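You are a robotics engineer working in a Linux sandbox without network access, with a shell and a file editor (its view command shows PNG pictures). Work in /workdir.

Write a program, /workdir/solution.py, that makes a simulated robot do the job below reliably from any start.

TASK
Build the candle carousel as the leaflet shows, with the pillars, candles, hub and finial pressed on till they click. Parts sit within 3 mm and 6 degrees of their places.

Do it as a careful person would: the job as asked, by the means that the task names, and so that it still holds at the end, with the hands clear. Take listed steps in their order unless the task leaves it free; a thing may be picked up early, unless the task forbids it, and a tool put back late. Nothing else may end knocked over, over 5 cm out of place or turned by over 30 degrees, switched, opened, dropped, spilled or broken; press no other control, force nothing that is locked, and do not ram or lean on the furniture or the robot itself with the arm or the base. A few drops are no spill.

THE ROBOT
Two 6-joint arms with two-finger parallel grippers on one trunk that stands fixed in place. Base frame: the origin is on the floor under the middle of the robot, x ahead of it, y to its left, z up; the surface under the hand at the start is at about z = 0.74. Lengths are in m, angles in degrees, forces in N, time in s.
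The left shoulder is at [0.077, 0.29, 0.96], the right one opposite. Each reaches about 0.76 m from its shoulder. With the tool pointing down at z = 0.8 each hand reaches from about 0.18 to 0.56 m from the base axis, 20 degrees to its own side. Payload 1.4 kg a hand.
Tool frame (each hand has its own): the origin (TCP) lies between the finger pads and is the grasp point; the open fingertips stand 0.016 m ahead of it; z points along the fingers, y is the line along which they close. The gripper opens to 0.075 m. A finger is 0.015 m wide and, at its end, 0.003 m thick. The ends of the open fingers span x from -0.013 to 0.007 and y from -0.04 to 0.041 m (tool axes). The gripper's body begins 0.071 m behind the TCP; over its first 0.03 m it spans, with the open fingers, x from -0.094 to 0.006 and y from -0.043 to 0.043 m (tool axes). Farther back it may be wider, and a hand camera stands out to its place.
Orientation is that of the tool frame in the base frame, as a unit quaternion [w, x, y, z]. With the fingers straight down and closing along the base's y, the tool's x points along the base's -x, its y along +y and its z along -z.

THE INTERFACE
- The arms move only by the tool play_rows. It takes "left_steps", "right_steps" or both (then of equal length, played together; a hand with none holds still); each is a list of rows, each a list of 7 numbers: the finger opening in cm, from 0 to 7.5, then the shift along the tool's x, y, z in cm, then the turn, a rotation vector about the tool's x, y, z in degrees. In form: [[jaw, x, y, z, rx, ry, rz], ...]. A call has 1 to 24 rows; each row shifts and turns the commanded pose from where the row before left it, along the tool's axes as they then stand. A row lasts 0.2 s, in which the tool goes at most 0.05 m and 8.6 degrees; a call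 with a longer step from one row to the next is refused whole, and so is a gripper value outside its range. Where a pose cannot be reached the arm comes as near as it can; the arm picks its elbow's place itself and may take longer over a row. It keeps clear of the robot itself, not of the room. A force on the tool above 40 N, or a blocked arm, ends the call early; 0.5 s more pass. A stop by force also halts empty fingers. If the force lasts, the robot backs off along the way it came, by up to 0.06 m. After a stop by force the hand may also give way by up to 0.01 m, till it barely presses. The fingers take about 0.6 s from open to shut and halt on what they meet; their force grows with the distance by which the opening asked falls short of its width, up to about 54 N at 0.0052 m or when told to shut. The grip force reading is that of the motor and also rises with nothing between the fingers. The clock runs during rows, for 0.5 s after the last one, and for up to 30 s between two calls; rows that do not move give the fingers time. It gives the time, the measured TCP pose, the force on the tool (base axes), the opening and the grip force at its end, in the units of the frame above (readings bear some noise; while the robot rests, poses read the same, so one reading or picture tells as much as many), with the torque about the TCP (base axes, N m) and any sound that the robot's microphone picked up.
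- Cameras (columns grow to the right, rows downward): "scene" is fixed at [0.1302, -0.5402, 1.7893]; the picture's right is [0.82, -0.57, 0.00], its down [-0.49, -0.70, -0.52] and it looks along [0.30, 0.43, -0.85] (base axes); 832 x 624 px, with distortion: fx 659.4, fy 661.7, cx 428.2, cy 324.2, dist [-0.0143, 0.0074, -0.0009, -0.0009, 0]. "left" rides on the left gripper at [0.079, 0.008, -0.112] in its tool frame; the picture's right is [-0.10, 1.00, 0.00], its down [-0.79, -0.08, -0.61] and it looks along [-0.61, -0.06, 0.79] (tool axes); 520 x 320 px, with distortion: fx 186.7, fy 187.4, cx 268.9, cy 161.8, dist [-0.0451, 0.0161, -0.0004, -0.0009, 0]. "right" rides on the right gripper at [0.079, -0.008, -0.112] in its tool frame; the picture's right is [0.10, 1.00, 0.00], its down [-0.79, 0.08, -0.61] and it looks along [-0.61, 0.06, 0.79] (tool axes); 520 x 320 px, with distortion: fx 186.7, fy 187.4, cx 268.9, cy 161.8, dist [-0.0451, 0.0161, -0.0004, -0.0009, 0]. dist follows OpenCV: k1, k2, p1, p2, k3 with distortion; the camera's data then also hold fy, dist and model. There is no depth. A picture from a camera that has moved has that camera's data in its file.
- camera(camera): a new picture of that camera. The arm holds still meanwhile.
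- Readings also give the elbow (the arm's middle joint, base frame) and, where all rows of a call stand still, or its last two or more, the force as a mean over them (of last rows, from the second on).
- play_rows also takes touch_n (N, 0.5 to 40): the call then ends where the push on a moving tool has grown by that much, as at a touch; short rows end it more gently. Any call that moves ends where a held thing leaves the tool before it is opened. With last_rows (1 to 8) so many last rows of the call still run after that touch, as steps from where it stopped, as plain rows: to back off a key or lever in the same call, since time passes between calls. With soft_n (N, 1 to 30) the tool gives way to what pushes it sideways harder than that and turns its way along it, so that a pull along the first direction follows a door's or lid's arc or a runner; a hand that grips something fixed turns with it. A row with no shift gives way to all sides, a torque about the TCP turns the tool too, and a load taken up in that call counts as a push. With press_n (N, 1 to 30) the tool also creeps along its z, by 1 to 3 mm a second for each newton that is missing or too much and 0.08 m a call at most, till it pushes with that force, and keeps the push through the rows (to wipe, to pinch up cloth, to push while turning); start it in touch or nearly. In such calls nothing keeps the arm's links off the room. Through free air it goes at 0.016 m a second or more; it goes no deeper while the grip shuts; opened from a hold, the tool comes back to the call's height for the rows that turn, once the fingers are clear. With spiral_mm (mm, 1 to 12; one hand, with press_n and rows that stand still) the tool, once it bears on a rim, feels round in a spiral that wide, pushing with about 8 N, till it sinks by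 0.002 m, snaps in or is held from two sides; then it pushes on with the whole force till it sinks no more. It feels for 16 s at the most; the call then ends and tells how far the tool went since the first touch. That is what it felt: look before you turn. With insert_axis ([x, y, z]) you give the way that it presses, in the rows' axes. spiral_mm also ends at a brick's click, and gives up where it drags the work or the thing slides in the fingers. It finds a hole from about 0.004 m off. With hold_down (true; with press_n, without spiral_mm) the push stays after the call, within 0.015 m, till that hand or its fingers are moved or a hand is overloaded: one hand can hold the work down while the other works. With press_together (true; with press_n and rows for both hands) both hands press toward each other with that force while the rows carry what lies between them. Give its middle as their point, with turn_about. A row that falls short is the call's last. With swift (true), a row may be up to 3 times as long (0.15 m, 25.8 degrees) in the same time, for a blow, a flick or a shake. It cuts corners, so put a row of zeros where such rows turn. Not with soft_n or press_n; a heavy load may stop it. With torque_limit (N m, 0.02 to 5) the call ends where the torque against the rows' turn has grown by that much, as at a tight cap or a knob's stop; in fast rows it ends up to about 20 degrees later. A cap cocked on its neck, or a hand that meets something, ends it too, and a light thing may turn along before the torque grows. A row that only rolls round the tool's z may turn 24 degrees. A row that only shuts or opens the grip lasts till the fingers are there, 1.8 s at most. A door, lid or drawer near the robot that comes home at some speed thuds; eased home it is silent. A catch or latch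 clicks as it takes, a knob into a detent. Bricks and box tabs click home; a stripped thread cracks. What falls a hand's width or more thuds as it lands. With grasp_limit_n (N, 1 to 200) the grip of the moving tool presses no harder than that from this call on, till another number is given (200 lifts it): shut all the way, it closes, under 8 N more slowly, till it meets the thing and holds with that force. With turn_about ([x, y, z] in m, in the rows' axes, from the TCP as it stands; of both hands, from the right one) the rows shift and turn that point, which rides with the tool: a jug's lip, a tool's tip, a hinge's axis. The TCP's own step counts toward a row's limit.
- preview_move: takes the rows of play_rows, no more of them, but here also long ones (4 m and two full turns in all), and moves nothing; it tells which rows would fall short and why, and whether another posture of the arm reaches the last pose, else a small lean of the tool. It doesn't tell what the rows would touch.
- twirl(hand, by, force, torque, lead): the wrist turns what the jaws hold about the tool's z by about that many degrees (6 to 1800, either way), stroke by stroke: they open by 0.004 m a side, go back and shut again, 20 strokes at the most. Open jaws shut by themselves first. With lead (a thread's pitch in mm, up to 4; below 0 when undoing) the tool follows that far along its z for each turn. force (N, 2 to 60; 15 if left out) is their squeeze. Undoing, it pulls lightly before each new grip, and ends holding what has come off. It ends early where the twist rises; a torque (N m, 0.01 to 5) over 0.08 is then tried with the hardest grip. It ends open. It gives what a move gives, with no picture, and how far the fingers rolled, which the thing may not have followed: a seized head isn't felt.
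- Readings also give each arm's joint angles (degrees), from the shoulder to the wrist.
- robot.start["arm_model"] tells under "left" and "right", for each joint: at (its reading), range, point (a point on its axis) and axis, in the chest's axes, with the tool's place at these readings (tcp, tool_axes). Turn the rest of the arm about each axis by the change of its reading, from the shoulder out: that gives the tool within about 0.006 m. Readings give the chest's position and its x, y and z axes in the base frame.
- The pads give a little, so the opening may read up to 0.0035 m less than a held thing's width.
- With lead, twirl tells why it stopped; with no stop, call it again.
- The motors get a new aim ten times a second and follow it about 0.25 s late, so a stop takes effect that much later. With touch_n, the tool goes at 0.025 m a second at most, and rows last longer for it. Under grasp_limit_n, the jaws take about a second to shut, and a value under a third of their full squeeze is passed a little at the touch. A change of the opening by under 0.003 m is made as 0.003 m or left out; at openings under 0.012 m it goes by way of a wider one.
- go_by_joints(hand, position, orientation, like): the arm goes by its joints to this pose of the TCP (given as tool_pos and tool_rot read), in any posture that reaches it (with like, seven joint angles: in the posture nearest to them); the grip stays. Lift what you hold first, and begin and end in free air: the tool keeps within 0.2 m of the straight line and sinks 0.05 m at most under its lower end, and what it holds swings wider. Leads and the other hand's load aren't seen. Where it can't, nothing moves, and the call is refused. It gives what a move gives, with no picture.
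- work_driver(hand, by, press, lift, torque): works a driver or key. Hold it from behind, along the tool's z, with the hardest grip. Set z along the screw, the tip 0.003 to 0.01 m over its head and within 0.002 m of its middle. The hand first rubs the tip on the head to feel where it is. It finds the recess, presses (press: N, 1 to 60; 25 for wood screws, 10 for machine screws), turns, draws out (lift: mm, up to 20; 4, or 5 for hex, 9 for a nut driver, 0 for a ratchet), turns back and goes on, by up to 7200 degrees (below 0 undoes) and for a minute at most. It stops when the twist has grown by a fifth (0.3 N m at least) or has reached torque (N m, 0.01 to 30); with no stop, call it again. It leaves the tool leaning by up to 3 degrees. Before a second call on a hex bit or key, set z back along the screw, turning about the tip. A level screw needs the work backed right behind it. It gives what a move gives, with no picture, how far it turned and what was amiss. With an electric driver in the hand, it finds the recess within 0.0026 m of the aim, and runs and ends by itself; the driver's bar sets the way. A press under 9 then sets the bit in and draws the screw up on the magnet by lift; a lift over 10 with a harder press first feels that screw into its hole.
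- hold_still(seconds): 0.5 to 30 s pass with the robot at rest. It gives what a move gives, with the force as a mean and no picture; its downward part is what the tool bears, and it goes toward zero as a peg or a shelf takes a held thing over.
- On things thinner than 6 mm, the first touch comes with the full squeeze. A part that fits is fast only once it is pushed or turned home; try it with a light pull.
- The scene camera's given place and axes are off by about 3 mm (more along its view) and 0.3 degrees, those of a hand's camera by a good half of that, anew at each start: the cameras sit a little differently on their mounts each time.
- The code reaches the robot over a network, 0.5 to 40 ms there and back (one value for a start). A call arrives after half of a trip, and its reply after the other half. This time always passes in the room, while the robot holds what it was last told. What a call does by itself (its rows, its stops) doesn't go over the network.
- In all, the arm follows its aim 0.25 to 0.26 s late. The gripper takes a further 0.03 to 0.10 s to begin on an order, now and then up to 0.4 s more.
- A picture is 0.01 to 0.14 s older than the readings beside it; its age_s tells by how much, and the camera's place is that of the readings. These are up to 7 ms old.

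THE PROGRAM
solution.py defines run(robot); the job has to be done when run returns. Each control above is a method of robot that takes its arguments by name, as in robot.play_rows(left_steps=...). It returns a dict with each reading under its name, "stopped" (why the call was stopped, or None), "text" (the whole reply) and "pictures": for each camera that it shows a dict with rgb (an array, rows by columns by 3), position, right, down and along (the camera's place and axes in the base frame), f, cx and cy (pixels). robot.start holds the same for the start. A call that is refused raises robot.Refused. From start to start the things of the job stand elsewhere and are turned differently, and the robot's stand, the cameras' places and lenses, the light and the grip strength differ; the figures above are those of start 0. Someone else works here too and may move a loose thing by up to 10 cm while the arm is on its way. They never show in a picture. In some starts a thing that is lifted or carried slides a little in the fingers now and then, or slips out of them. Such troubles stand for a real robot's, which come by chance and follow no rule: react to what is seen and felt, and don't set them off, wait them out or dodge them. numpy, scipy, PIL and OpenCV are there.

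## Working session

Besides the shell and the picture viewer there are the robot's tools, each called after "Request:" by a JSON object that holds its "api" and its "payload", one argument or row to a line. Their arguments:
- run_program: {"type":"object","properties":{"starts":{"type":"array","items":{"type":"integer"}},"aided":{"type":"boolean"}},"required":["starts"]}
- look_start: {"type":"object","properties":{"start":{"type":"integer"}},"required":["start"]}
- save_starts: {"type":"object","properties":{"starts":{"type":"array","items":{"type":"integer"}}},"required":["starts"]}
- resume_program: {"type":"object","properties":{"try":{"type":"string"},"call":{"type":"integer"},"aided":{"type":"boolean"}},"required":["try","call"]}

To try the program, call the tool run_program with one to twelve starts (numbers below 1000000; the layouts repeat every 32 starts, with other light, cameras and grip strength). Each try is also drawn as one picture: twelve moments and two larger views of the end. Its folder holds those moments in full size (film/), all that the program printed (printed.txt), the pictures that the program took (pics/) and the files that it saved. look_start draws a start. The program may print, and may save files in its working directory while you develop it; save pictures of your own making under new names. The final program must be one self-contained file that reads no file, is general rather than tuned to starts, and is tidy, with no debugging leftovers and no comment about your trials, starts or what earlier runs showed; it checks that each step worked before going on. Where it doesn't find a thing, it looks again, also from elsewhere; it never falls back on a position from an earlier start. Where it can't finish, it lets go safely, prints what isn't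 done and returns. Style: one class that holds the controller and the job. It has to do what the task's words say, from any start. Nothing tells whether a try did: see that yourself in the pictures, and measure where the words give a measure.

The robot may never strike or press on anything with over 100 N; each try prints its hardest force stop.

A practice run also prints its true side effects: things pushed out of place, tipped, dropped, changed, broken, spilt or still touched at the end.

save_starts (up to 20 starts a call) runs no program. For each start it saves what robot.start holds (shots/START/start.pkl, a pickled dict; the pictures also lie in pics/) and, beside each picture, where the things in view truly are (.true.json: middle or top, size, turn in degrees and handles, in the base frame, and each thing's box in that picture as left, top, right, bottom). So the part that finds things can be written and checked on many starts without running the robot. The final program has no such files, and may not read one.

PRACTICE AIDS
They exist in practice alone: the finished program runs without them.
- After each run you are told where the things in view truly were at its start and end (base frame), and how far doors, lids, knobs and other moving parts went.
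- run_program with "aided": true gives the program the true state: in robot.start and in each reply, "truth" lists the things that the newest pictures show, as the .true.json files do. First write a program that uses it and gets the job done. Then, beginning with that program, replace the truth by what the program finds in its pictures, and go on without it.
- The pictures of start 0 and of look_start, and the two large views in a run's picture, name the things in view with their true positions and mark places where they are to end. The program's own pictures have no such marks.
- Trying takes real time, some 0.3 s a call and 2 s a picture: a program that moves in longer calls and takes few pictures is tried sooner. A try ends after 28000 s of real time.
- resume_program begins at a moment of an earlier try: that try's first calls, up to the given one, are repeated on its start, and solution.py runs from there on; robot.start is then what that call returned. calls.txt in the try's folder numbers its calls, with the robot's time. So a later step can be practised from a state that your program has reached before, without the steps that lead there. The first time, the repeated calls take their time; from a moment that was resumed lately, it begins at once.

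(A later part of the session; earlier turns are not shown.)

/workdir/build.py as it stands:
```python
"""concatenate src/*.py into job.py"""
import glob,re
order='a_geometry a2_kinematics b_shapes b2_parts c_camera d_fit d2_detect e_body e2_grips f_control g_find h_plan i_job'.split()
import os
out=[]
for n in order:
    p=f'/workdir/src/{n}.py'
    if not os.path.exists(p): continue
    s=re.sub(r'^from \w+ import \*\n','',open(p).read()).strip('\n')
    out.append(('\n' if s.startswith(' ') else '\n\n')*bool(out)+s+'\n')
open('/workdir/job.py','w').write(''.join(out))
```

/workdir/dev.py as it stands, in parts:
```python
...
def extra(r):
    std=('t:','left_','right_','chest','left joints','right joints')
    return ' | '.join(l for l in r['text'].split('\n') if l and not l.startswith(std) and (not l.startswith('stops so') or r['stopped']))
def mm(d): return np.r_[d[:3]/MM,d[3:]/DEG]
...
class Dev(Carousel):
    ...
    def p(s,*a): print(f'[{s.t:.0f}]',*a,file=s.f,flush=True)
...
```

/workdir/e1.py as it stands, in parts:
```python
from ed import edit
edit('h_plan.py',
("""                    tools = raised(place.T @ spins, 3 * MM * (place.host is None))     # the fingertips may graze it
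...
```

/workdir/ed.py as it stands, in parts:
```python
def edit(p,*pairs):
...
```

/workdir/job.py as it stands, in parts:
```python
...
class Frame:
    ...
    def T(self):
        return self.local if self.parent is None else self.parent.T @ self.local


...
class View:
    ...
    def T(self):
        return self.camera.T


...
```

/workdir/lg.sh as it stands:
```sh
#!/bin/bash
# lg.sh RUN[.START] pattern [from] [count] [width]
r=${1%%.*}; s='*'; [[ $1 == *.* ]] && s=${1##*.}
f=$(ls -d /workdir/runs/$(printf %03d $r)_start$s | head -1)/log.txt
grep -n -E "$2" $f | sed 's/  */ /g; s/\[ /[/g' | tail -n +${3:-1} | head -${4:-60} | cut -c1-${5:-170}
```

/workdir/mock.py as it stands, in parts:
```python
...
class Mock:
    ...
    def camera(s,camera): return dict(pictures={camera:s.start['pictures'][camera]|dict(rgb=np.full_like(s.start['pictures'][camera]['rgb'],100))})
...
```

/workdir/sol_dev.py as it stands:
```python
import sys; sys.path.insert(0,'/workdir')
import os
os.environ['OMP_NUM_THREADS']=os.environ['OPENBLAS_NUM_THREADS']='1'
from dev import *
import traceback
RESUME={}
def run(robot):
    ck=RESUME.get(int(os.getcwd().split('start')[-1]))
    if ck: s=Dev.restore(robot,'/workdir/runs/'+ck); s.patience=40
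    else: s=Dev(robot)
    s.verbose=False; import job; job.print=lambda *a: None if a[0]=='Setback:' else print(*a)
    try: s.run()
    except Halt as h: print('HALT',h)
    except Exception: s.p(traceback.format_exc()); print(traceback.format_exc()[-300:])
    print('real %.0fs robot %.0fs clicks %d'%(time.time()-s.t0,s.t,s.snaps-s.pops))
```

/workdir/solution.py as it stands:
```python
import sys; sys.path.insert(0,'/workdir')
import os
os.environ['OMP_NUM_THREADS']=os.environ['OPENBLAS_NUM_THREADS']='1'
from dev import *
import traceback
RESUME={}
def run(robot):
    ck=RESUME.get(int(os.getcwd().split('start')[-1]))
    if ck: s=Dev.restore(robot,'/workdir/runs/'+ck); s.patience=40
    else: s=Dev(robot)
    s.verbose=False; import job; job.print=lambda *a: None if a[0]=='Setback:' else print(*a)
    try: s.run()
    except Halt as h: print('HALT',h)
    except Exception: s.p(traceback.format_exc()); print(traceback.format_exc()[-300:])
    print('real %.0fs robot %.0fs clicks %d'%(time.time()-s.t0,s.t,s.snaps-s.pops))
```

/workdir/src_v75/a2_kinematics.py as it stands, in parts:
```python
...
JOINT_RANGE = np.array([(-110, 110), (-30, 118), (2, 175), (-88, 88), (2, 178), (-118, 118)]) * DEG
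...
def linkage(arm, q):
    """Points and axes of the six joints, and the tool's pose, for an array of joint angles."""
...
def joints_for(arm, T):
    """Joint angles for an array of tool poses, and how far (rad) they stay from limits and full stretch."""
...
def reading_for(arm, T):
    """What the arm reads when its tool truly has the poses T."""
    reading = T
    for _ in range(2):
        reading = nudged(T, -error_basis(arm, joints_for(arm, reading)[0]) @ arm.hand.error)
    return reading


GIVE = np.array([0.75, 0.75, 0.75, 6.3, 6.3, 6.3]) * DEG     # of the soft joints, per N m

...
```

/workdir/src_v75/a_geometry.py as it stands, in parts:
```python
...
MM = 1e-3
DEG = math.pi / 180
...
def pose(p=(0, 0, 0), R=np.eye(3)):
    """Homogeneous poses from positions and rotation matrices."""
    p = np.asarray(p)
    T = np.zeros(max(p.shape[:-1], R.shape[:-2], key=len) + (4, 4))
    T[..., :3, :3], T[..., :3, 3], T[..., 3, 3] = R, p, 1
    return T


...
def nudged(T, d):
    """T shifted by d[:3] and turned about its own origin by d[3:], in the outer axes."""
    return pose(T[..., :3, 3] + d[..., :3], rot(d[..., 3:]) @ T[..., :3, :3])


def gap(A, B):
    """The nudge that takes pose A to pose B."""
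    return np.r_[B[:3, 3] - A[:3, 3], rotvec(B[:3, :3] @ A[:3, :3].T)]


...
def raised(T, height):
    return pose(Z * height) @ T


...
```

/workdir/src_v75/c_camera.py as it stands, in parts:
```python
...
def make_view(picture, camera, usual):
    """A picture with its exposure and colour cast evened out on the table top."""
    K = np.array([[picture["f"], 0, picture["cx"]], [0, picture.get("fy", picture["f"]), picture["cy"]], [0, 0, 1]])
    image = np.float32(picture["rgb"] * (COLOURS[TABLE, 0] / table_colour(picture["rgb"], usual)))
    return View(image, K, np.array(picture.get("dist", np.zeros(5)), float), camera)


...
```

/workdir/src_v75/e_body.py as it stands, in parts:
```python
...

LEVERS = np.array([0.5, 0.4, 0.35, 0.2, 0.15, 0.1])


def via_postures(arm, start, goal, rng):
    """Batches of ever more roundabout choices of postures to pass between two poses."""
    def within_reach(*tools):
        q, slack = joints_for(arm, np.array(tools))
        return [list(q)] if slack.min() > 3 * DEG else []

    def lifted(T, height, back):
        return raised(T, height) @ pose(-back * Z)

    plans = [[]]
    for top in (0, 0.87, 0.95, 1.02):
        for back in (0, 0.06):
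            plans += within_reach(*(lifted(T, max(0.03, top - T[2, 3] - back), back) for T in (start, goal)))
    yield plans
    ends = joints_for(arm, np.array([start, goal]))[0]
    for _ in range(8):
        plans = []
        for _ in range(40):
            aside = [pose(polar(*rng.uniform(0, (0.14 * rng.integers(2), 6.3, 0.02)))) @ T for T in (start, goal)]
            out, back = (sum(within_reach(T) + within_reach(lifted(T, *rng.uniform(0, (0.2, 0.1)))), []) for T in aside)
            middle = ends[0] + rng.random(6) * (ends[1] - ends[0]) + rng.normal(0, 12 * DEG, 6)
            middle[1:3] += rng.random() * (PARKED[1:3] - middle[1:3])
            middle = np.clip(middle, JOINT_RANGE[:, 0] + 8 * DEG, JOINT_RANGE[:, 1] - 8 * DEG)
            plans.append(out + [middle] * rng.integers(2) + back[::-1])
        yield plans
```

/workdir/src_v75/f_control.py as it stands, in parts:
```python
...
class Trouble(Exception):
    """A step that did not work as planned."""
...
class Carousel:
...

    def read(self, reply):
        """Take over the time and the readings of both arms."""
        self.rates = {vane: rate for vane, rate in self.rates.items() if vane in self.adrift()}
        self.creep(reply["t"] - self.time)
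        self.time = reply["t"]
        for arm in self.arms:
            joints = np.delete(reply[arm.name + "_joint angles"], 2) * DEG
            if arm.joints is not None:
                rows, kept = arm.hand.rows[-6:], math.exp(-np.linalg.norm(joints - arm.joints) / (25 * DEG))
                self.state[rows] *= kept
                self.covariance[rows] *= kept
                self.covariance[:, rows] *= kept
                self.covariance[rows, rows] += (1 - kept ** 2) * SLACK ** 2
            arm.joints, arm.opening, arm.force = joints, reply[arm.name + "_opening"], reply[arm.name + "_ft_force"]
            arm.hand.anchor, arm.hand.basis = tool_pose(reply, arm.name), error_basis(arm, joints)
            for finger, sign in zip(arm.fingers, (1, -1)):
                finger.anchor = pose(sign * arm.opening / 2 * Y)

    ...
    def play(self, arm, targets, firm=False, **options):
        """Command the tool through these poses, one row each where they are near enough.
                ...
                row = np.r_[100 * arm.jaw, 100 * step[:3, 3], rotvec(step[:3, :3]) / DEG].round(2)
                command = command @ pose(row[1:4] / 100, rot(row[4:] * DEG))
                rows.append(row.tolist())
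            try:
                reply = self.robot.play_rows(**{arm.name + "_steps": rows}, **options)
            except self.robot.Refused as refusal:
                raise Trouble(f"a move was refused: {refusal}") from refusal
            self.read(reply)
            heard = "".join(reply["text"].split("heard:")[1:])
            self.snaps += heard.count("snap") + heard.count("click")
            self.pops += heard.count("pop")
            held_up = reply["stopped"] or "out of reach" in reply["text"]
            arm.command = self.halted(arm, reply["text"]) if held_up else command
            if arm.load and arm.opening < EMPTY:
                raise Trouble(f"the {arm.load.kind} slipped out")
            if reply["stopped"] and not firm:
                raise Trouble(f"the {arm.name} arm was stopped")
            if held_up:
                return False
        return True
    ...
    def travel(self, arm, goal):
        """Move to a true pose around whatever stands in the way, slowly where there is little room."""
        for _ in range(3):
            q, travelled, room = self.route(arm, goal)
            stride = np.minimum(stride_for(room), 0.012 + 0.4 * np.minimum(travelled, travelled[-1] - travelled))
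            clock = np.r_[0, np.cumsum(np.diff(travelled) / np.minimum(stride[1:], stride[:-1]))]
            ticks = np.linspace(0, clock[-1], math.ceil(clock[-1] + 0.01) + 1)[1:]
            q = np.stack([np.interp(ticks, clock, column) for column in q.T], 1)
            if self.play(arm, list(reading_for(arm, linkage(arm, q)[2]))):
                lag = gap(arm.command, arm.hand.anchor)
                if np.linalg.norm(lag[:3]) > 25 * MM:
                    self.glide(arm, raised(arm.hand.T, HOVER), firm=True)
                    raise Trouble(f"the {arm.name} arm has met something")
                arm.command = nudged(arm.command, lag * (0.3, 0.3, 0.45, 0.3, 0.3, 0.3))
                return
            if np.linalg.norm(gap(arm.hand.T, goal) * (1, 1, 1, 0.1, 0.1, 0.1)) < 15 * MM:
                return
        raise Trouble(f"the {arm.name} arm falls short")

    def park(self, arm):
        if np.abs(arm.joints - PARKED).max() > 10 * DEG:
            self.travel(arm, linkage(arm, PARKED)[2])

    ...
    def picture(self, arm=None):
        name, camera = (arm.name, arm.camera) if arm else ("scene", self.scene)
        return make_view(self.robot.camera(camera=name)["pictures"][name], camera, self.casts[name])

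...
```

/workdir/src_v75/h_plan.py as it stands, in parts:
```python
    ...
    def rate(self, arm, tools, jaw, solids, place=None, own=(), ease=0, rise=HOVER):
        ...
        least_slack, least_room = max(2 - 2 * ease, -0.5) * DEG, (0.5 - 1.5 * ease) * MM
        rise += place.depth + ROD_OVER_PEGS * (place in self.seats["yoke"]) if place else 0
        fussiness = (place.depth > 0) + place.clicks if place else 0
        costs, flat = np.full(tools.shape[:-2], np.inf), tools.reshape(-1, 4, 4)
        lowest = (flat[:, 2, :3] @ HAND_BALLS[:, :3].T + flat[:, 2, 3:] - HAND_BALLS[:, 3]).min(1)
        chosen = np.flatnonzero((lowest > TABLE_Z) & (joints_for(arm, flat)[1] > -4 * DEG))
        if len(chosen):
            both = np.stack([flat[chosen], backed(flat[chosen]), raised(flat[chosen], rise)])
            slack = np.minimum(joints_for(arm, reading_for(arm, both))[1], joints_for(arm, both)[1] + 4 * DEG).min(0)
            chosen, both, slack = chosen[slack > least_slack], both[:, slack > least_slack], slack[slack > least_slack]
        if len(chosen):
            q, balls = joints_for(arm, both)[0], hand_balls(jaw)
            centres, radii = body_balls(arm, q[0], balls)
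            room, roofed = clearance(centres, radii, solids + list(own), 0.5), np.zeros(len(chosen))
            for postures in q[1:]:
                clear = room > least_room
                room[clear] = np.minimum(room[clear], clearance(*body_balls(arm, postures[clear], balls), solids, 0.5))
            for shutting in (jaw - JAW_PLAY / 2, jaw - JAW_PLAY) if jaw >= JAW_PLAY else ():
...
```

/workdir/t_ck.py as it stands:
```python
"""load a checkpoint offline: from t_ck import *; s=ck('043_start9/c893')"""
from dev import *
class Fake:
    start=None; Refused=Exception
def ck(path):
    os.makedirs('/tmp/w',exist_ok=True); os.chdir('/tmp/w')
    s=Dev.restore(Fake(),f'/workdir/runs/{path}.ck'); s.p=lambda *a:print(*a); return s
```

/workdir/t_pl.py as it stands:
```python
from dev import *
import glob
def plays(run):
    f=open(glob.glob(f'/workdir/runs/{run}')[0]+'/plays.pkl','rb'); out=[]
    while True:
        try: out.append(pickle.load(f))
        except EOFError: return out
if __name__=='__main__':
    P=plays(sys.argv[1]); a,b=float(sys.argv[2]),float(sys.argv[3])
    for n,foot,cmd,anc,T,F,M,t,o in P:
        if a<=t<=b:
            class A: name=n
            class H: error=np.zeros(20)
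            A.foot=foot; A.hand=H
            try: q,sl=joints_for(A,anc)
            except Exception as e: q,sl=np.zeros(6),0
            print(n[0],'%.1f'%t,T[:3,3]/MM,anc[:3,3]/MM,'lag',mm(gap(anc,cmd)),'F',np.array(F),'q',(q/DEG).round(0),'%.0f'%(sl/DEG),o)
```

```bash
cd /workdir; grep -H "heard:.*pop" runs/06[4-9]_*/log.txt runs/07*/log.txt | grep -v "firm" | awk '$4>=4' | sed 's/runs.//; s/.log.txt//' | cut -c1-160; sed -n 520,700p src/i_job.py
```

```text
070_start212:[769]  play l 5  at [562.1 206.1 989.5] w 8.8 heard: pop, pop, pop
070_start212:[785]  play l 5  at [576.3 180.4 922.2] w 8.8 heard: pop
070_start212:[848]  play l 5  at [476.9 136.8 936.1] w 8.8 heard: pop
070_start222:[1050]  play l 4  at [ 581.4  -26.1 1008.8] w 9.0 heard: pop
070_start309:[1685]  play l 16  at [ 344.4   32.2 1005.9] w 51.5 heard: pop, pop, pop
072_start238:[791]  play l 5  at [409.3  83.5 826.9] w 31.9 heard: pop
074_start269:[865]  play l 18  at [419.6 105.2 988.2] w 10.3 heard: pop, pop, pop
074_start270:[1375]  play l 4  at [401.2  13.  988.3] w 25.0 heard: pop
076_start282:[1169]  play l 14  at [ 585.8  123.8 1009. ] w 9.0 heard: pop, pop, pop
        self.glide(move.arm, backed(raised(move.hold, 4 * MM)), 0.008)
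        self.jostle(self.first("yoke"))

    def advance(self, kind):
        """Do the next thing toward seating a part of this kind."""
        parts = self.loose(kind)
        if self.first("base") not in self.things:
            return self.search("base", 10)
        if not parts:
            return self.search(kind, 10)
        parts = [part for part in parts if part not in self.restless]
        if not parts:
            return self.pause(5)
        if kind == "pillar" and self.setbacks < 4 and any(map(self.fetch, filter(self.remote, self.loose("vane")))):
            return None
        move = kind in ("turntable", "pillar", "yoke") and self.clearing(kind == "yoke")
        move = move or self.choose(parts, self.goals(kind))
        part = parts[self.rng.integers(len(parts))]
        if self.setbacks > (3 if move.part else 0):
            move = self.unblocking(part) or move
        if move.part is None:
            move = self.plan_pinch(part, self.solids(part))
        if move.part is None:
            self.lose(part)
            self.search(kind, 1)
            raise Trouble(f"the hands cannot get at the {kind}")
        if move.turn:
            self.turn_rotor(POKED[kind], np.clip(move.turn, -POKE, POKE))
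        else:
            self.take(move)
            self.deliver(move.arm, move.place)

    def inspect(self):
        """Look the carousel over from both sides."""
        middle = apply(self.first("base").T, 0.14 * Z)
        for part in self.built():
            self.loosen(part, spread(0, 0, 0.7, 0))
        for arm in self.arms:
            self.engage(arm, WIDE)
            self.travel(arm, self.vantage(arm, middle, 0.3, 0.88, unit((middle - arm.foot) * (1, 1, 0))))
            self.review(self.look(arm))
        self.note("INSPECT", *["%s %.1f" % (part.kind[:3], part.seat.height(part) / MM) for part in self.built()])

    def empty_hands(self):
        """Set down whatever a setback has left in a hand."""
        for arm in self.arms:
            if arm.load and arm.opening < EMPTY:
                self.lose(arm.load)
                arm.load = None
            elif arm.load and arm.load.seat:
                self.release(arm, arm.load.seat, True)
            elif arm.load:
                wish, arm.wish = arm.wish, None
                self.glide(arm, raised(arm.hand.T, HOVER), 0.008, firm=True)
                self.check_load(arm, self.picture(arm))
                self.deliver(arm, wish)

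    def step(self):
        """Look anew and do what is due. Tells whether a last look has found all in place."""
        self.empty_hands()
        self.pause(0.5)
        self.review(self.look() if self.surveys else self.measure_table(self.look()))
        if self.calm():
            return False
        part, kind = self.amiss(), next((kind for kind in SEATS if self.vacant(kind)), None)
        done, self.inspected = self.inspected and not (part or kind), not (part or kind)
        if not self.surveys or self.surveys < 4 and any(arm.misfits > 2 for arm in self.arms):
            self.survey()
        elif part:
            self.press_again(part)
        elif kind:
            self.advance(kind)
        elif not done:
            self.inspect()
        return done

    def build(self):
        """Take one step after the other, till the job is done or there are too many setbacks in a row."""
        for _ in range(260):
            self.note("STEP", next((kind for kind in SEATS if self.vacant(kind)), None) if self.surveys else "survey")
            try:
                if self.setbacks > 20 or self.step():
                    return
            except Trouble as trouble:
                self.note("TROUBLE", trouble)
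                self.setbacks += 1
                self.failures.append(self.attempt)
                print("Setback:", trouble)

    def run(self):
        parking = [functools.partial(self.park, arm) for arm in self.arms]
        for step in (self.build, self.empty_hands, self.empty_hands, *parking):
            try:
                step()
            except Trouble as trouble:
                print("Setback:", trouble)
        left = [f"{len(self.vacant(kind))} x {kind} not built in" for kind in SEATS if self.vacant(kind)]
        left += [f"{self.unclicked()} not heard to click"] * (self.unclicked() > 0)
        print("Not done: " + ", ".join(left) if left else "All parts are built in.")
```

```bash
cd /workdir; cat > e_tmp.py <<'EOF'
from ed import edit
edit('a2_kinematics.py',
('''GIVE = np.array''',
'''def leeway(arm, T):
    """How far (rad) the arm stays from its limits and from full stretch when its tool truly has the poses T."""
    return np.minimum(joints_for(arm, reading_for(arm, T))[1], joints_for(arm, T)[1] + 4 * DEG)


GIVE = np.array'''))
edit('h_plan.py',
('''            slack = np.minimum(joints_for(arm, reading_for(arm, both))[1], joints_for(arm, both)[1] + 4 * DEG).min(0)
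''','''            slack = leeway(arm, both).min(0)
'''))
edit('e_body.py',
('''        q, slack = joints_for(arm, np.array(tools))
        return [list(q)] if slack.min() > 3 * DEG else []
''','''        q, slack = joints_for(arm, np.array(tools))
        return [list(q)] if slack.min() > 3 * DEG and leeway(arm, np.array(tools)).min() > 3 * DEG else []
'''),
('''            middle = np.clip(middle, JOINT_RANGE[:, 0] + 8 * DEG, JOINT_RANGE[:, 1] - 8 * DEG)
''','''            middle = np.clip(middle, JOINT_RANGE[:, 0] + 8 * DEG, JOINT_RANGE[:, 1] - 8 * DEG)
            middle[2] = max(middle[2], LEAST_ELBOW)
'''),
('''LEVERS = np.array([0.5, 0.4, 0.35, 0.2, 0.15, 0.1])
''','''LEVERS = np.array([0.5, 0.4, 0.35, 0.2, 0.15, 0.1])
LEAST_ELBOW = 42 * DEG      # well short of full stretch, where the arm follows poorly
'''))
edit('f_control.py',
(('''            if self.play(arm, list(reading_for(arm, linkage(arm, q)[2]))):''','''            if np.linalg.norm(gap(arm.hand.T, goal) * (1, 1, 1, 0.1'''),
'''            way, pops = [arm.command, *reading_for(arm, linkage(arm, q)[2])], self.pops
            followed = self.play(arm, way[1:])
            lag = gap(arm.command, arm.hand.anchor)
            if self.pops > pops or np.linalg.norm(lag[:3]) > 25 * MM:
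                self.retrace(arm, np.array(way))
                raise Trouble(f"the {arm.name} arm has met something")
            if followed:
                arm.command = nudged(arm.command, lag * (0.3, 0.3, 0.45, 0.3, 0.3, 0.3))
                return
'''),
('''    def park(self, arm):''','''    def retrace(self, arm, way):
        """Back off a little along the way that the tool has come."""
        apart = np.linalg.norm(way[:, :3, 3] - arm.hand.anchor[:3, 3], axis=1)
        back = np.arange(apart.argmin(), -1, -1)
        self.play(arm, list(way[back[:np.r_[apart[back] > 0.12, True].argmax() + 1]]), firm=True)

    def park(self, arm):'''))
EOF
python3 e_tmp.py; python3 build.py; grep -n "def travel" -A34 src/f_control.py; grep -n "joints_for(arm, .*)\[1\]\|slack" src/*.py | cut -c1-170
```

```text
313:    def travel(self, arm, goal):
314-        """Move to a true pose around whatever stands in the way, slowly where there is little room."""
315-        for _ in range(3):
316-            q, travelled, room = self.route(arm, goal)
317-            stride = np.minimum(stride_for(room), 0.012 + 0.4 * np.minimum(travelled, travelled[-1] - travelled))
318-            clock = np.r_[0, np.cumsum(np.diff(travelled) / np.minimum(stride[1:], stride[:-1]))]
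319-            ticks = np.linspace(0, clock[-1], math.ceil(clock[-1] + 0.01) + 1)[1:]
320-            q = np.stack([np.interp(ticks, clock, column) for column in q.T], 1)
321-            way, pops = [arm.command, *reading_for(arm, linkage(arm, q)[2])], self.pops
322-            followed = self.play(arm, way[1:])
323-            lag = gap(arm.command, arm.hand.anchor)
324-            if self.pops > pops or np.linalg.norm(lag[:3]) > 25 * MM:
325-                self.retrace(arm, np.array(way))
326-                raise Trouble(f"the {arm.name} arm has met something")
327-            if followed:
328-                arm.command = nudged(arm.command, lag * (0.3, 0.3, 0.45, 0.3, 0.3, 0.3))
329-                return
330-            if np.linalg.norm(gap(arm.hand.T, goal) * (1, 1, 1, 0.1, 0.1, 0.1)) < 15 * MM:
331-                return
332-        raise Trouble(f"the {arm.name} arm falls short")
333-
334-    def retrace(self, arm, way):
335-        """Back off a little along the way that the tool has come."""
336-        apart = np.linalg.norm(way[:, :3, 3] - arm.hand.anchor[:3, 3], axis=1)
337-        back = np.arange(apart.argmin(), -1, -1)
338-        self.play(arm, list(way[back[:np.r_[apart[back] > 0.12, True].argmax() + 1]]), firm=True)
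339-
340-    def park(self, arm):
341-        if np.abs(arm.joints - PARKED).max() > 10 * DEG:
342-            self.travel(arm, linkage(arm, PARKED)[2])
343-
344-    def withdraw(self, arm, jaw):
345-        """Draw the hand back, if need be, to where its jaws can go to this opening without touching anything."""
346-        here = arm.hand.T
347-        tools = np.array([here, backed(here), raised(backed(here), HOVER), linkage(arm, PARKED)[2]])
src/a2_kinematics.py:53:# The readings miss joint offsets, sag under the arm's weight, offsets of tool and foot, and a passing slack.
src/a2_kinematics.py:85:    return np.minimum(joints_for(arm, reading_for(arm, T))[1], joints_for(arm, T)[1] + 4 * DEG)
src/e_body.py:127:        q, slack = joints_for(arm, np.array(tools))
src/e_body.py:128:        return [list(q)] if slack.min() > 3 * DEG and leeway(arm, np.array(tools)).min() > 3 * DEG else []
src/f_control.py:294:        (first, last), (_, slack) = joints_for(arm, np.array([start, goal]))
src/f_control.py:295:        if slack < -5 * DEG:
src/f_control.py:348:        q, slack = joints_for(arm, tools)
src/f_control.py:352:            self.note("withdraw", free, slack / DEG)
src/f_control.py:353:            self.travel(arm, tools[np.r_[free[:-1] & (slack[:-1] > 3 * DEG), True].argmax()])
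src/g_find.py:219:        q, slack = joints_for(arm, tools)
src/g_find.py:225:            if (slack[k] > 8 * DEG and apply(tools[k], balls[:, :3])[:, 2].min() > floor
src/h_plan.py:9:        least_slack, least_room = max(2 - 2 * ease, -0.5) * DEG, (0.5 - 1.5 * ease) * MM
src/h_plan.py:14:        chosen = np.flatnonzero((lowest > TABLE_Z) & (joints_for(arm, flat)[1] > -4 * DEG))
src/h_plan.py:17:            slack = leeway(arm, both).min(0)
src/h_plan.py:18:            chosen, both, slack = chosen[slack > least_slack], both[:, slack > least_slack], slack[slack > least_slack]
src/h_plan.py:36:            cost = 2 * np.exp(-slack / (6 * DEG)) + 3 * np.exp(-room / (3 * MM)) + 2 * wrist ** 4 + 2 * roofed
```

```bash
cd /workdir; export OMP_NUM_THREADS=1; cat > t_x.py <<'EOF'
from t_ck import *
from t_pl import plays
P=[p for p in plays('076_start282') if 1161<p[7]<1170]
s=ck('076_start282/c932'); a=s.arms[0]
start=P[0][4]
for top in (0,.87,.95,1.02):
    for back in (0,.06):
        T=raised(start,max(.03,top-start[2,3]-back))@pose(-back*Z)
        print(top,back,T[:3,3]/MM,(joints_for(a,T)[0]/DEG).round(0),joints_for(a,T)[1]/DEG,joints_for(a,reading_for(a,T))[1]/DEG,(joints_for(a,reading_for(a,T))[0]/DEG).round(0))
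print([(joints_for(a,p[2])[0]/DEG).round(0) for p in P])
print(mm(gap(P[1][3],P[1][4])), (a.hand.error/np.r_[[DEG]*10,[MM]*3,[DEG]*3,[MM]*3,[DEG]*3,[MM]*3,[DEG]*3]).round(1))
EOF
python3 t_x.py
```

```text
0 0 [612.1 329.  824.9] [-11.  55.  66.  30.  56. -21.] 20.169250824800915 16.2338385228001 [-10.  59.  58.  36.  56. -20.]
0 0.06 [582.  357.1 868.6] [-15.  46.  71.  36.  54. -26.] 22.51015935581019 19.219864857365284 [-14.  50.  64.  42.  55. -24.]
0.87 0 [612.1 329.  870. ] [-11.  52.  61.  38.  56. -21.] 17.595252792041048 13.31455557149159 [-10.  56.  52.  45.  56. -20.]
0.87 0.06 [582.  357.1 868.6] [-15.  46.  71.  36.  54. -26.] 22.51015935581019 19.219864857365284 [-14.  50.  64.  42.  55. -24.]
0.95 0 [612.1 329.  950. ] [-11.  52.  43.  57.  56. -21.] 8.401325536902007 0.4639754408561092 [-10.  60.  27.  67.  56. -20.]
0.95 0.06 [582.  357.1 933.7] [-15.  44.  60.  50.  54. -26.] 16.89823284731789 13.003138793893001 [-14.  49.  52.  55.  55. -24.]
1.02 0 [ 612.1  329.  1020. ] [-11.  59.  14.  78.  56. -21.] -64.58694106225737 -70.09753987232244 [-10.  60.  14.  80.  56. -20.]
1.02 0.06 [ 582.   357.1 1003.7] [-15.  49.  35.  70.  54. -26.] 4.582689905592014 -58.380539035253804 [-14.  60.  14.  82.  55. -24.]
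[array([-10.,  61.,  59.,  33.,  56., -20.]), array([-13.,  61.,  14.,  80.,  55., -23.]), array([ 25.,  46.,  41.,  57., 116.,  31.])]
[-5.3  9.3  1.7  1.3 -3.3 -0.5] [  0.1  -0.    0.1  -3.3   0.4  -0.9   0.1   0.    0.5   0.7   1.7   0.2   0.9   0.1  -0.3   0.  -15.    5.4   2.3  -0.   -0.6  -0.    0.2   0.2   0.3   0.1   0.2  -0.1]
```

```bash
cd /workdir; sed -i "s#^RESUME=.*#RESUME={282:'076_start282/c913.ck'}#" sol_dev.py; cp sol_dev.py solution.py; for s in 271 272 275 278 280 285 287; do echo == $s; ./lg.sh 76.$s 'TROUBLE|stopped|thud|pop|REPRESS|DRAWN.* 0\.[0-5]' 0 30 150; done
```

```text
== 271
== 272
378:[680] play r 1 at [530.7 19.3 920.9] w 25.7 heard: pop
613:[1139] TROUBLE the jaws missed the vane
635:[1171] play l 1 at [511.5 69.3 986.3] w 8.8 heard: pop, pop
636:[1172] play l 1 at [510.8 71.5 985.1] w 8.8 heard: pop, snap
638:[1174] play l 1 at [509. 71.5 980.1] w 8.8 heard: pop
648:[1180] REPRESS pillar [607.5 32.3 747.2] 10 5 2 -0.0
659:[1201] REPRESS pillar [503.2 -40.6 747.4] 10 5 2 -0.0
668:[1230] REPRESS pillar [492.4 85.5 747.4] 10 5 2 -0.3
677:[1251] REPRESS pillar [607.5 32.2 747.3] 11 5 1 -0.0
687:[1274] REPRESS pillar [607.5 32.2 747.2] 11 5 1 -0.0
703:[1337] TROUBLE the vane lies otherwise than expected
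715:[1356] TROUBLE the vane lies otherwise than expected
788:[1514] TROUBLE something keeps the jaws from the finial
== 275
387:[628] play r 1 at [548.1 -3.7 919.5] w 26.9 heard: pop
437:[711] play l 1 at [588.4 -25.5 980.1] w 9.1 heard: pop, pop
615:[1119] TROUBLE something keeps the jaws from the vane
651:[1195] TROUBLE the vane has crept out of the jaws' way
686:[1261] play r 1 at [525. -42.2 984.1] w 9.1 heard: pop, pop
687:[1262] play r 1 at [523.3 -41.7 983.4] w 9.1 heard: pop
698:[1268] REPRESS pillar [628.2 -13.8 747. ] 11 6 2 -0.1
709:[1290] REPRESS pillar [512.1 -64.8 747.3] 11 6 2 -0.2
718:[1313] REPRESS pillar [525.5 61.2 747.3] 11 6 2 -0.2
727:[1334] REPRESS pillar [628.1 -13.5 747. ] 12 6 1 -0.1
== 278
352:[652] play r 1 at [478.9 33.9 922.9] w 25.2 heard: pop
353:[653] play r 1 at [478.2 33.9 921. ] w 25.2 heard: pop
354:[654] play r 1 at [477.5 34.4 920.3] w 25.2 heard: pop
356:[656] play r 1 at [478. 34.1 920. ] w 25.2 heard: pop
357:[657] play r 1 at [476.3 32.5 913.8] w 25.2 heard: pop
368:[660] REPRESS pillar [543.5 4. 747. ] 9 5 2 -0.1
377:[683] REPRESS pillar [477.1 112.3 747.1] 9 5 2 -0.0
386:[706] REPRESS pillar [416.5 1.5 747.3] 10 5 1 -0.1
== 280
409:[682] TROUBLE the hands cannot get at the yoke
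789:[1437] play l 19 {'firm': True} at [549.1 7.8 988.3] w 17.6 heard: snap, pop, pop
== 285
349:[597] play r 1 at [387.1 -8.5 907.8] w 29.2 heard: pop
518:[890] REPRESS vane [400.1 43.8 963.6] 8 1 0 3.5
== 287
376:[674] play r 1 at [519.5 106.6 917.6] w 25.7 heard: pop
```

Request:
{"api": "resume_program", "payload": {
  "try": "076_start282",
  "call": 913,
  "aided": true
}}

```text
start 282: the program ran to its end; ended at 1333 s after 140 calls; force stops 0; side effects: none; picture: runs/077_start282/film.png
truly, at the start (base frame, m): carousel base middle [0.552, 0.098, 0.756], turned -82.0 degrees; turntable middle [0.415, -0.317, 0.844], turned -152.0 degrees; fir tree middle [0.534, -0.074, 0.771], turned 128.0 degrees; fir tree middle [0.569, -0.356, 0.771], turned 113.0 degrees; fir tree middle [0.366, -0.024, 0.771], turned -154.0 degrees; three-armed yoke middle [0.611, -0.222, 0.752], turned 82.0 degrees; vane middle [0.44, 0.465, 0.767], turned 0.0 degrees; vane middle [0.316, 0.322, 0.747], turned 55.0 degrees; vane middle [0.44, 0.315, 0.767], turned 0.0 degrees; vane middle [0.65, 0.303, 0.747], turned -28.0 degrees; vane middle [0.593, 0.522, 0.747], turned 141.0 degrees; vane middle [0.453, 0.601, 0.747], turned 159.0 degrees; pillar middle [0.473, -0.078, 0.825], turned -90.0 degrees; candle middle [0.418, -0.078, 0.783], turned -90.0 degrees; pillar middle [0.473, -0.13, 0.825], turned -90.0 degrees; candle middle [0.418, -0.13, 0.783], turned -90.0 degrees
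truly, at the end (base frame, m): carousel base middle [0.551, 0.098, 0.756], turned -82.0 degrees; turntable middle [0.55, 0.098, 0.844], turned 36.0 degrees; fir tree middle [0.517, 0.095, 0.802], turned 39.0 degrees; fir tree middle [0.571, 0.071, 0.801], turned 1.0 degrees; three-armed yoke middle [0.54, 0.113, 0.901], turned 38.0 degrees; vane middle [0.595, 0.043, 0.961], turned -51.0 degrees; vane middle [0.481, 0.088, 0.962], turned -171.0 degrees; vane middle [0.525, 0.033, 0.962], turned -111.0 degrees; vane middle [0.621, 0.109, 0.961], turned 9.0 degrees; vane middle [0.577, 0.164, 0.962], turned 69.0 degrees; vane middle [0.507, 0.154, 0.962], turned 129.0 degrees; pillar middle [0.623, 0.108, 0.823], turned -108.0 degrees; candle middle [0.588, 0.189, 0.797], turned -97.0 degrees; pillar middle [0.523, 0.031, 0.823], turned -37.0 degrees; candle middle [0.61, 0.021, 0.797], turned -36.0 degrees; pillar middle [0.506, 0.156, 0.823], turned -87.0 degrees
All parts are built in.
real 140s robot 1333s clicks 8
```

```bash
cd /workdir; sed -i "s#^RESUME=.*#RESUME={}#" sol_dev.py; cp sol_dev.py solution.py; sed -n 1,40p dev.py; grep -l "QUIET\|HEARD" runs/07*/log.txt | head
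```

```text
"""development helpers: logging subclass, overlays"""
import sys,os,time,pickle; sys.path.insert(0,'/workdir')
from job import *
np.set_printoptions(precision=1,suppress=True,linewidth=190)
def draw(view,things,scale=2,crop=None,only=None,col=(0,255,255)):
    im=cv2.resize(np.clip(view.image[...,::-1],0,255).astype(np.uint8),None,fx=scale,fy=scale,interpolation=cv2.INTER_CUBIC)
    eye=view.T[:3,3]; solids=[(t.shape,t.T) for t in things]
    for t,(sh,T) in zip(things,solids):
        if only is not None and t not in only: continue
        p,_=outline_points(sh,apply(inv(T),eye)); p=apply(T,p)
        uv=project(view,p); ok=in_picture(view,uv)
        if not ok.any(): continue
        p=p[ok];uv=uv[ok]
        dep=cast(solids,eye,unit(p-eye))[0]
        for u in uv[dep>np.linalg.norm(p-eye,axis=1)-1e-3]:
            x,y=np.round((u+0.5)*scale-0.5).astype(int); im[y:y+1+(scale>4),x:x+1+(scale>4)]=col
    if crop is not None:
        x,y,w=crop; pad=int(w*scale)+2
        im=cv2.copyMakeBorder(im,pad,pad,pad,pad,0); x0=int((np.clip(x,0,view.image.shape[1])-w/2)*scale)+pad;y0=int((np.clip(y,0,view.image.shape[0])-w/2)*scale)+pad
        im=im[y0:y0+int(w*scale),x0:x0+int(w*scale)]
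    return im
def tile(ims,cols,out='/workdir/v/m.png'):
    h=max(i.shape[0] for i in ims);w=max(i.shape[1] for i in ims);rows=(len(ims)+cols-1)//cols
    M=np.zeros((rows*h,cols*w,3),np.uint8)
    for k,i in enumerate(ims): M[k//cols*h:k//cols*h+i.shape[0],k%cols*w:k%cols*w+i.shape[1]]=i
    cv2.imwrite(out,M)
def extra(r):
    std=('t:','left_','right_','chest','left joints','right joints')
    return ' | '.join(l for l in r['text'].split('\n') if l and not l.startswith(std) and (not l.startswith('stops so') or r['stopped']))
def mm(d): return np.r_[d[:3]/MM,d[3:]/DEG]
class Counted:
    def __init__(s,r): s.r=r; s.calls=0; s.start=r.start; s.Refused=r.Refused; s.spent=0
    def __getattr__(s,n):
        f=getattr(s.r,n)
        def g(*a,**k):
            s.calls+=1; t=time.time()
            try:
                s.last=f(*a,**k); return s.last
            finally: s.spent+=time.time()-t
        return g
```

```bash
cd /workdir; cat > e_tmp.py <<'EOF'
from ed import edit
edit('f_control.py',
('''            heard = "".join(reply["text"].split("heard:")[1:])
            self.snaps += heard.count("snap") + heard.count("click")
            self.pops += heard.count("pop")
''',''),
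('''    def read(self, reply):
        """Take over the time and the readings of both arms."""
''','''    def listen(self, reply):
        """Count the fits that have been heard to click home or to pop out."""
        heard = "".join(reply.get("text", "").split("heard:")[1:])
        self.snaps += heard.count("snap") + heard.count("click")
        self.pops += heard.count("pop")
        return reply

    def read(self, reply):
        """Take over the time, the sounds and the readings of both arms."""
        self.listen(reply)
'''),
('''        return make_view(self.robot.camera(camera=name)["pictures"][name], camera, self.casts[name])''',
 '''        return make_view(self.listen(self.robot.camera(camera=name))["pictures"][name], camera, self.casts[name])'''))
import re
s=open('/workdir/dev.py').read()
s=s.replace("s.last=f(*a,**k); return s.last","s.last=f(*a,**k)\n                if n!='play_rows' and 'heard' in s.last.get('text',''): print(n,s.calls,extra(s.last)[:200],file=open('othersounds.txt','a'))\n                return s.last")
open('/workdir/dev.py','w').write(s)
EOF
python3 e_tmp.py; python3 build.py; sed -n 1,100p src/f_control.py; OMP_NUM_THREADS=1 timeout 100 python3 t_mock.py 3 2>&1 | tail -3
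```

```text
from e_body import *
# ---------------------------------------------------------------- the controller and the job

TOUCHING = np.array([20, 20, 7.5])     # force readings that the joints' friction does not explain
MOST_LEAD = 0.228                    # of the command over the tool, beyond which the arm counts as blocked
SHUTTING = 6.0                       # seconds in which wide jaws come down and close gently on a vane
POKE, REGRIP = 60 * DEG, 4.0     # the rotor's turn by one poke, and the cost of gripping anew
RISKS = ((150 * DEG, 2), (80 * DEG, 7))     # of laying a vane where it would stray if it crept round so far
NEAR = 0.25                          # how far a part may be from another and still be in a hand's way
SURVEY = ((0.22, 0.12), (0.1, 0.1), (0.12, 0.44), (0.36, 0.42))     # from the table's near edge and to the side
KIT = {"leaflet": 1, "base": 1, "tray": 1, "rack": 1, "yoke": 1, "turntable": 1, "block": 1, "hub": 1, "pillar": 3,
       "candle": 3, "vane": 6, "tree": 3, "finial": 1}


class Trouble(Exception):
    """A step that did not work as planned."""


@dataclass(eq=False)
class Arm:
    name: str
    foot: np.ndarray
    hand: Frame                 # anchored at the reading
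    camera: Frame
    fingers: list
    command: np.ndarray
    jaw: float = WIDE
    opening: float = WIDE
    joints: np.ndarray = None
    force: np.ndarray = None
    load: Frame = None
    wish: Place = None          # where the load is to go
    sure: bool = True           # how the load sits
    misfits: int = 0            # how often in a row its camera has not borne the estimate out


@dataclass(order=True)
class Sighting:
    """A pose that a picture suggests for a thing, with the share of its edges that are seen there."""
    merit: float = 0
    share: float = 0
    T: np.ndarray = field(default=None, compare=False)
    holder: Frame = field(default=None, compare=False)
    size: int = field(default=0, compare=False)
    hits: float = field(default=0, compare=False)


@dataclass
class Station:
    """A place for a part after a turn of the rotor, with the cost and the tool's pose there by arm and grip."""
    place: Place
    turn: float
    penalty: float
    costs: np.ndarray
    tools: np.ndarray


@dataclass(eq=False)
class Move:
    """One carry of a part to a place, after a turn of the rotor, or a touch with a fingertip.

    `hold` is the tool's pose: for a carry in the part's frame, for a touch in the room.
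    """
    cost: float = np.inf
    part: Frame = None
    arm: Arm = None
    grip: Grip = None
    hold: np.ndarray = None
    place: Place = None
    turn: float = 0.0

    def __lt__(self, other):
        return self.cost < other.cost


class Carousel:
    """Finds the kit's parts, builds the carousel from them and checks each step."""

    def __init__(self, robot):
        self.robot = robot
        self.state, self.covariance, self.used = np.zeros(330), np.zeros((330, 330)), 0
        self.things, self.robot_parts = [], [Frame(pose(), None, "trunk", TRUNK_SHAPE)]
        self.snaps, self.pops = 0, 0
        self.arms = [self.make_arm(name, robot.start) for name in HANDS]
        self.scene = self.track(Frame(camera_pose(robot.start["pictures"]["scene"])), spread(3, 0.3, 4))
        self.casts = {name: table_colour(picture["rgb"]) for name, picture in robot.start["pictures"].items()}
        self.kit = [Frame(pose(), None, kind, SHAPES[kind]) for kind, count in KIT.items() for _ in range(count)]
        self.table, self.rng = np.array([(0.35, -0.5), (0.8, 0.6)]), np.random.default_rng(0)
        self.tried = []
        self.probe, self.fallen, self.restless, self.served, self.homes = Frame(pose()), set(), set(), set(), set()
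        self.pressings, self.patience, self.setbacks, self.attempt, self.failures = {}, 40, 0, pose(), []
        self.surveys, self.inspected, self.time, self.rates = 0, False, robot.start["t"], {}
        self.seats = {kind: [Place(self.first(host), at, depth, force) for at in poses]
                      for kind, (host, poses, depth, force) in SEATS.items()}
        self.read(robot.start)

    def first(self, kind):
        return next(thing for thing in self.kit if thing.kind == kind)

    def riders(self, thing):
Not done: 1 x turntable not built in, 3 x tree not built in, 3 x pillar not built in, 3 x candle not built in, 1 x yoke not built in, 1 x hub not built in, 6 x vane not built in, 1 x finial not built in
3 2 8.2
```

```bash
cd /workdir; rm -rf src_v77; cp -r src src_v77; python3 finalize.py; cp final.py final_v77.py; rm -rf runs/04* runs/05[0-5]*
```

```text
unused names []
2815 lines; over 120: 0 over 130: 0
```

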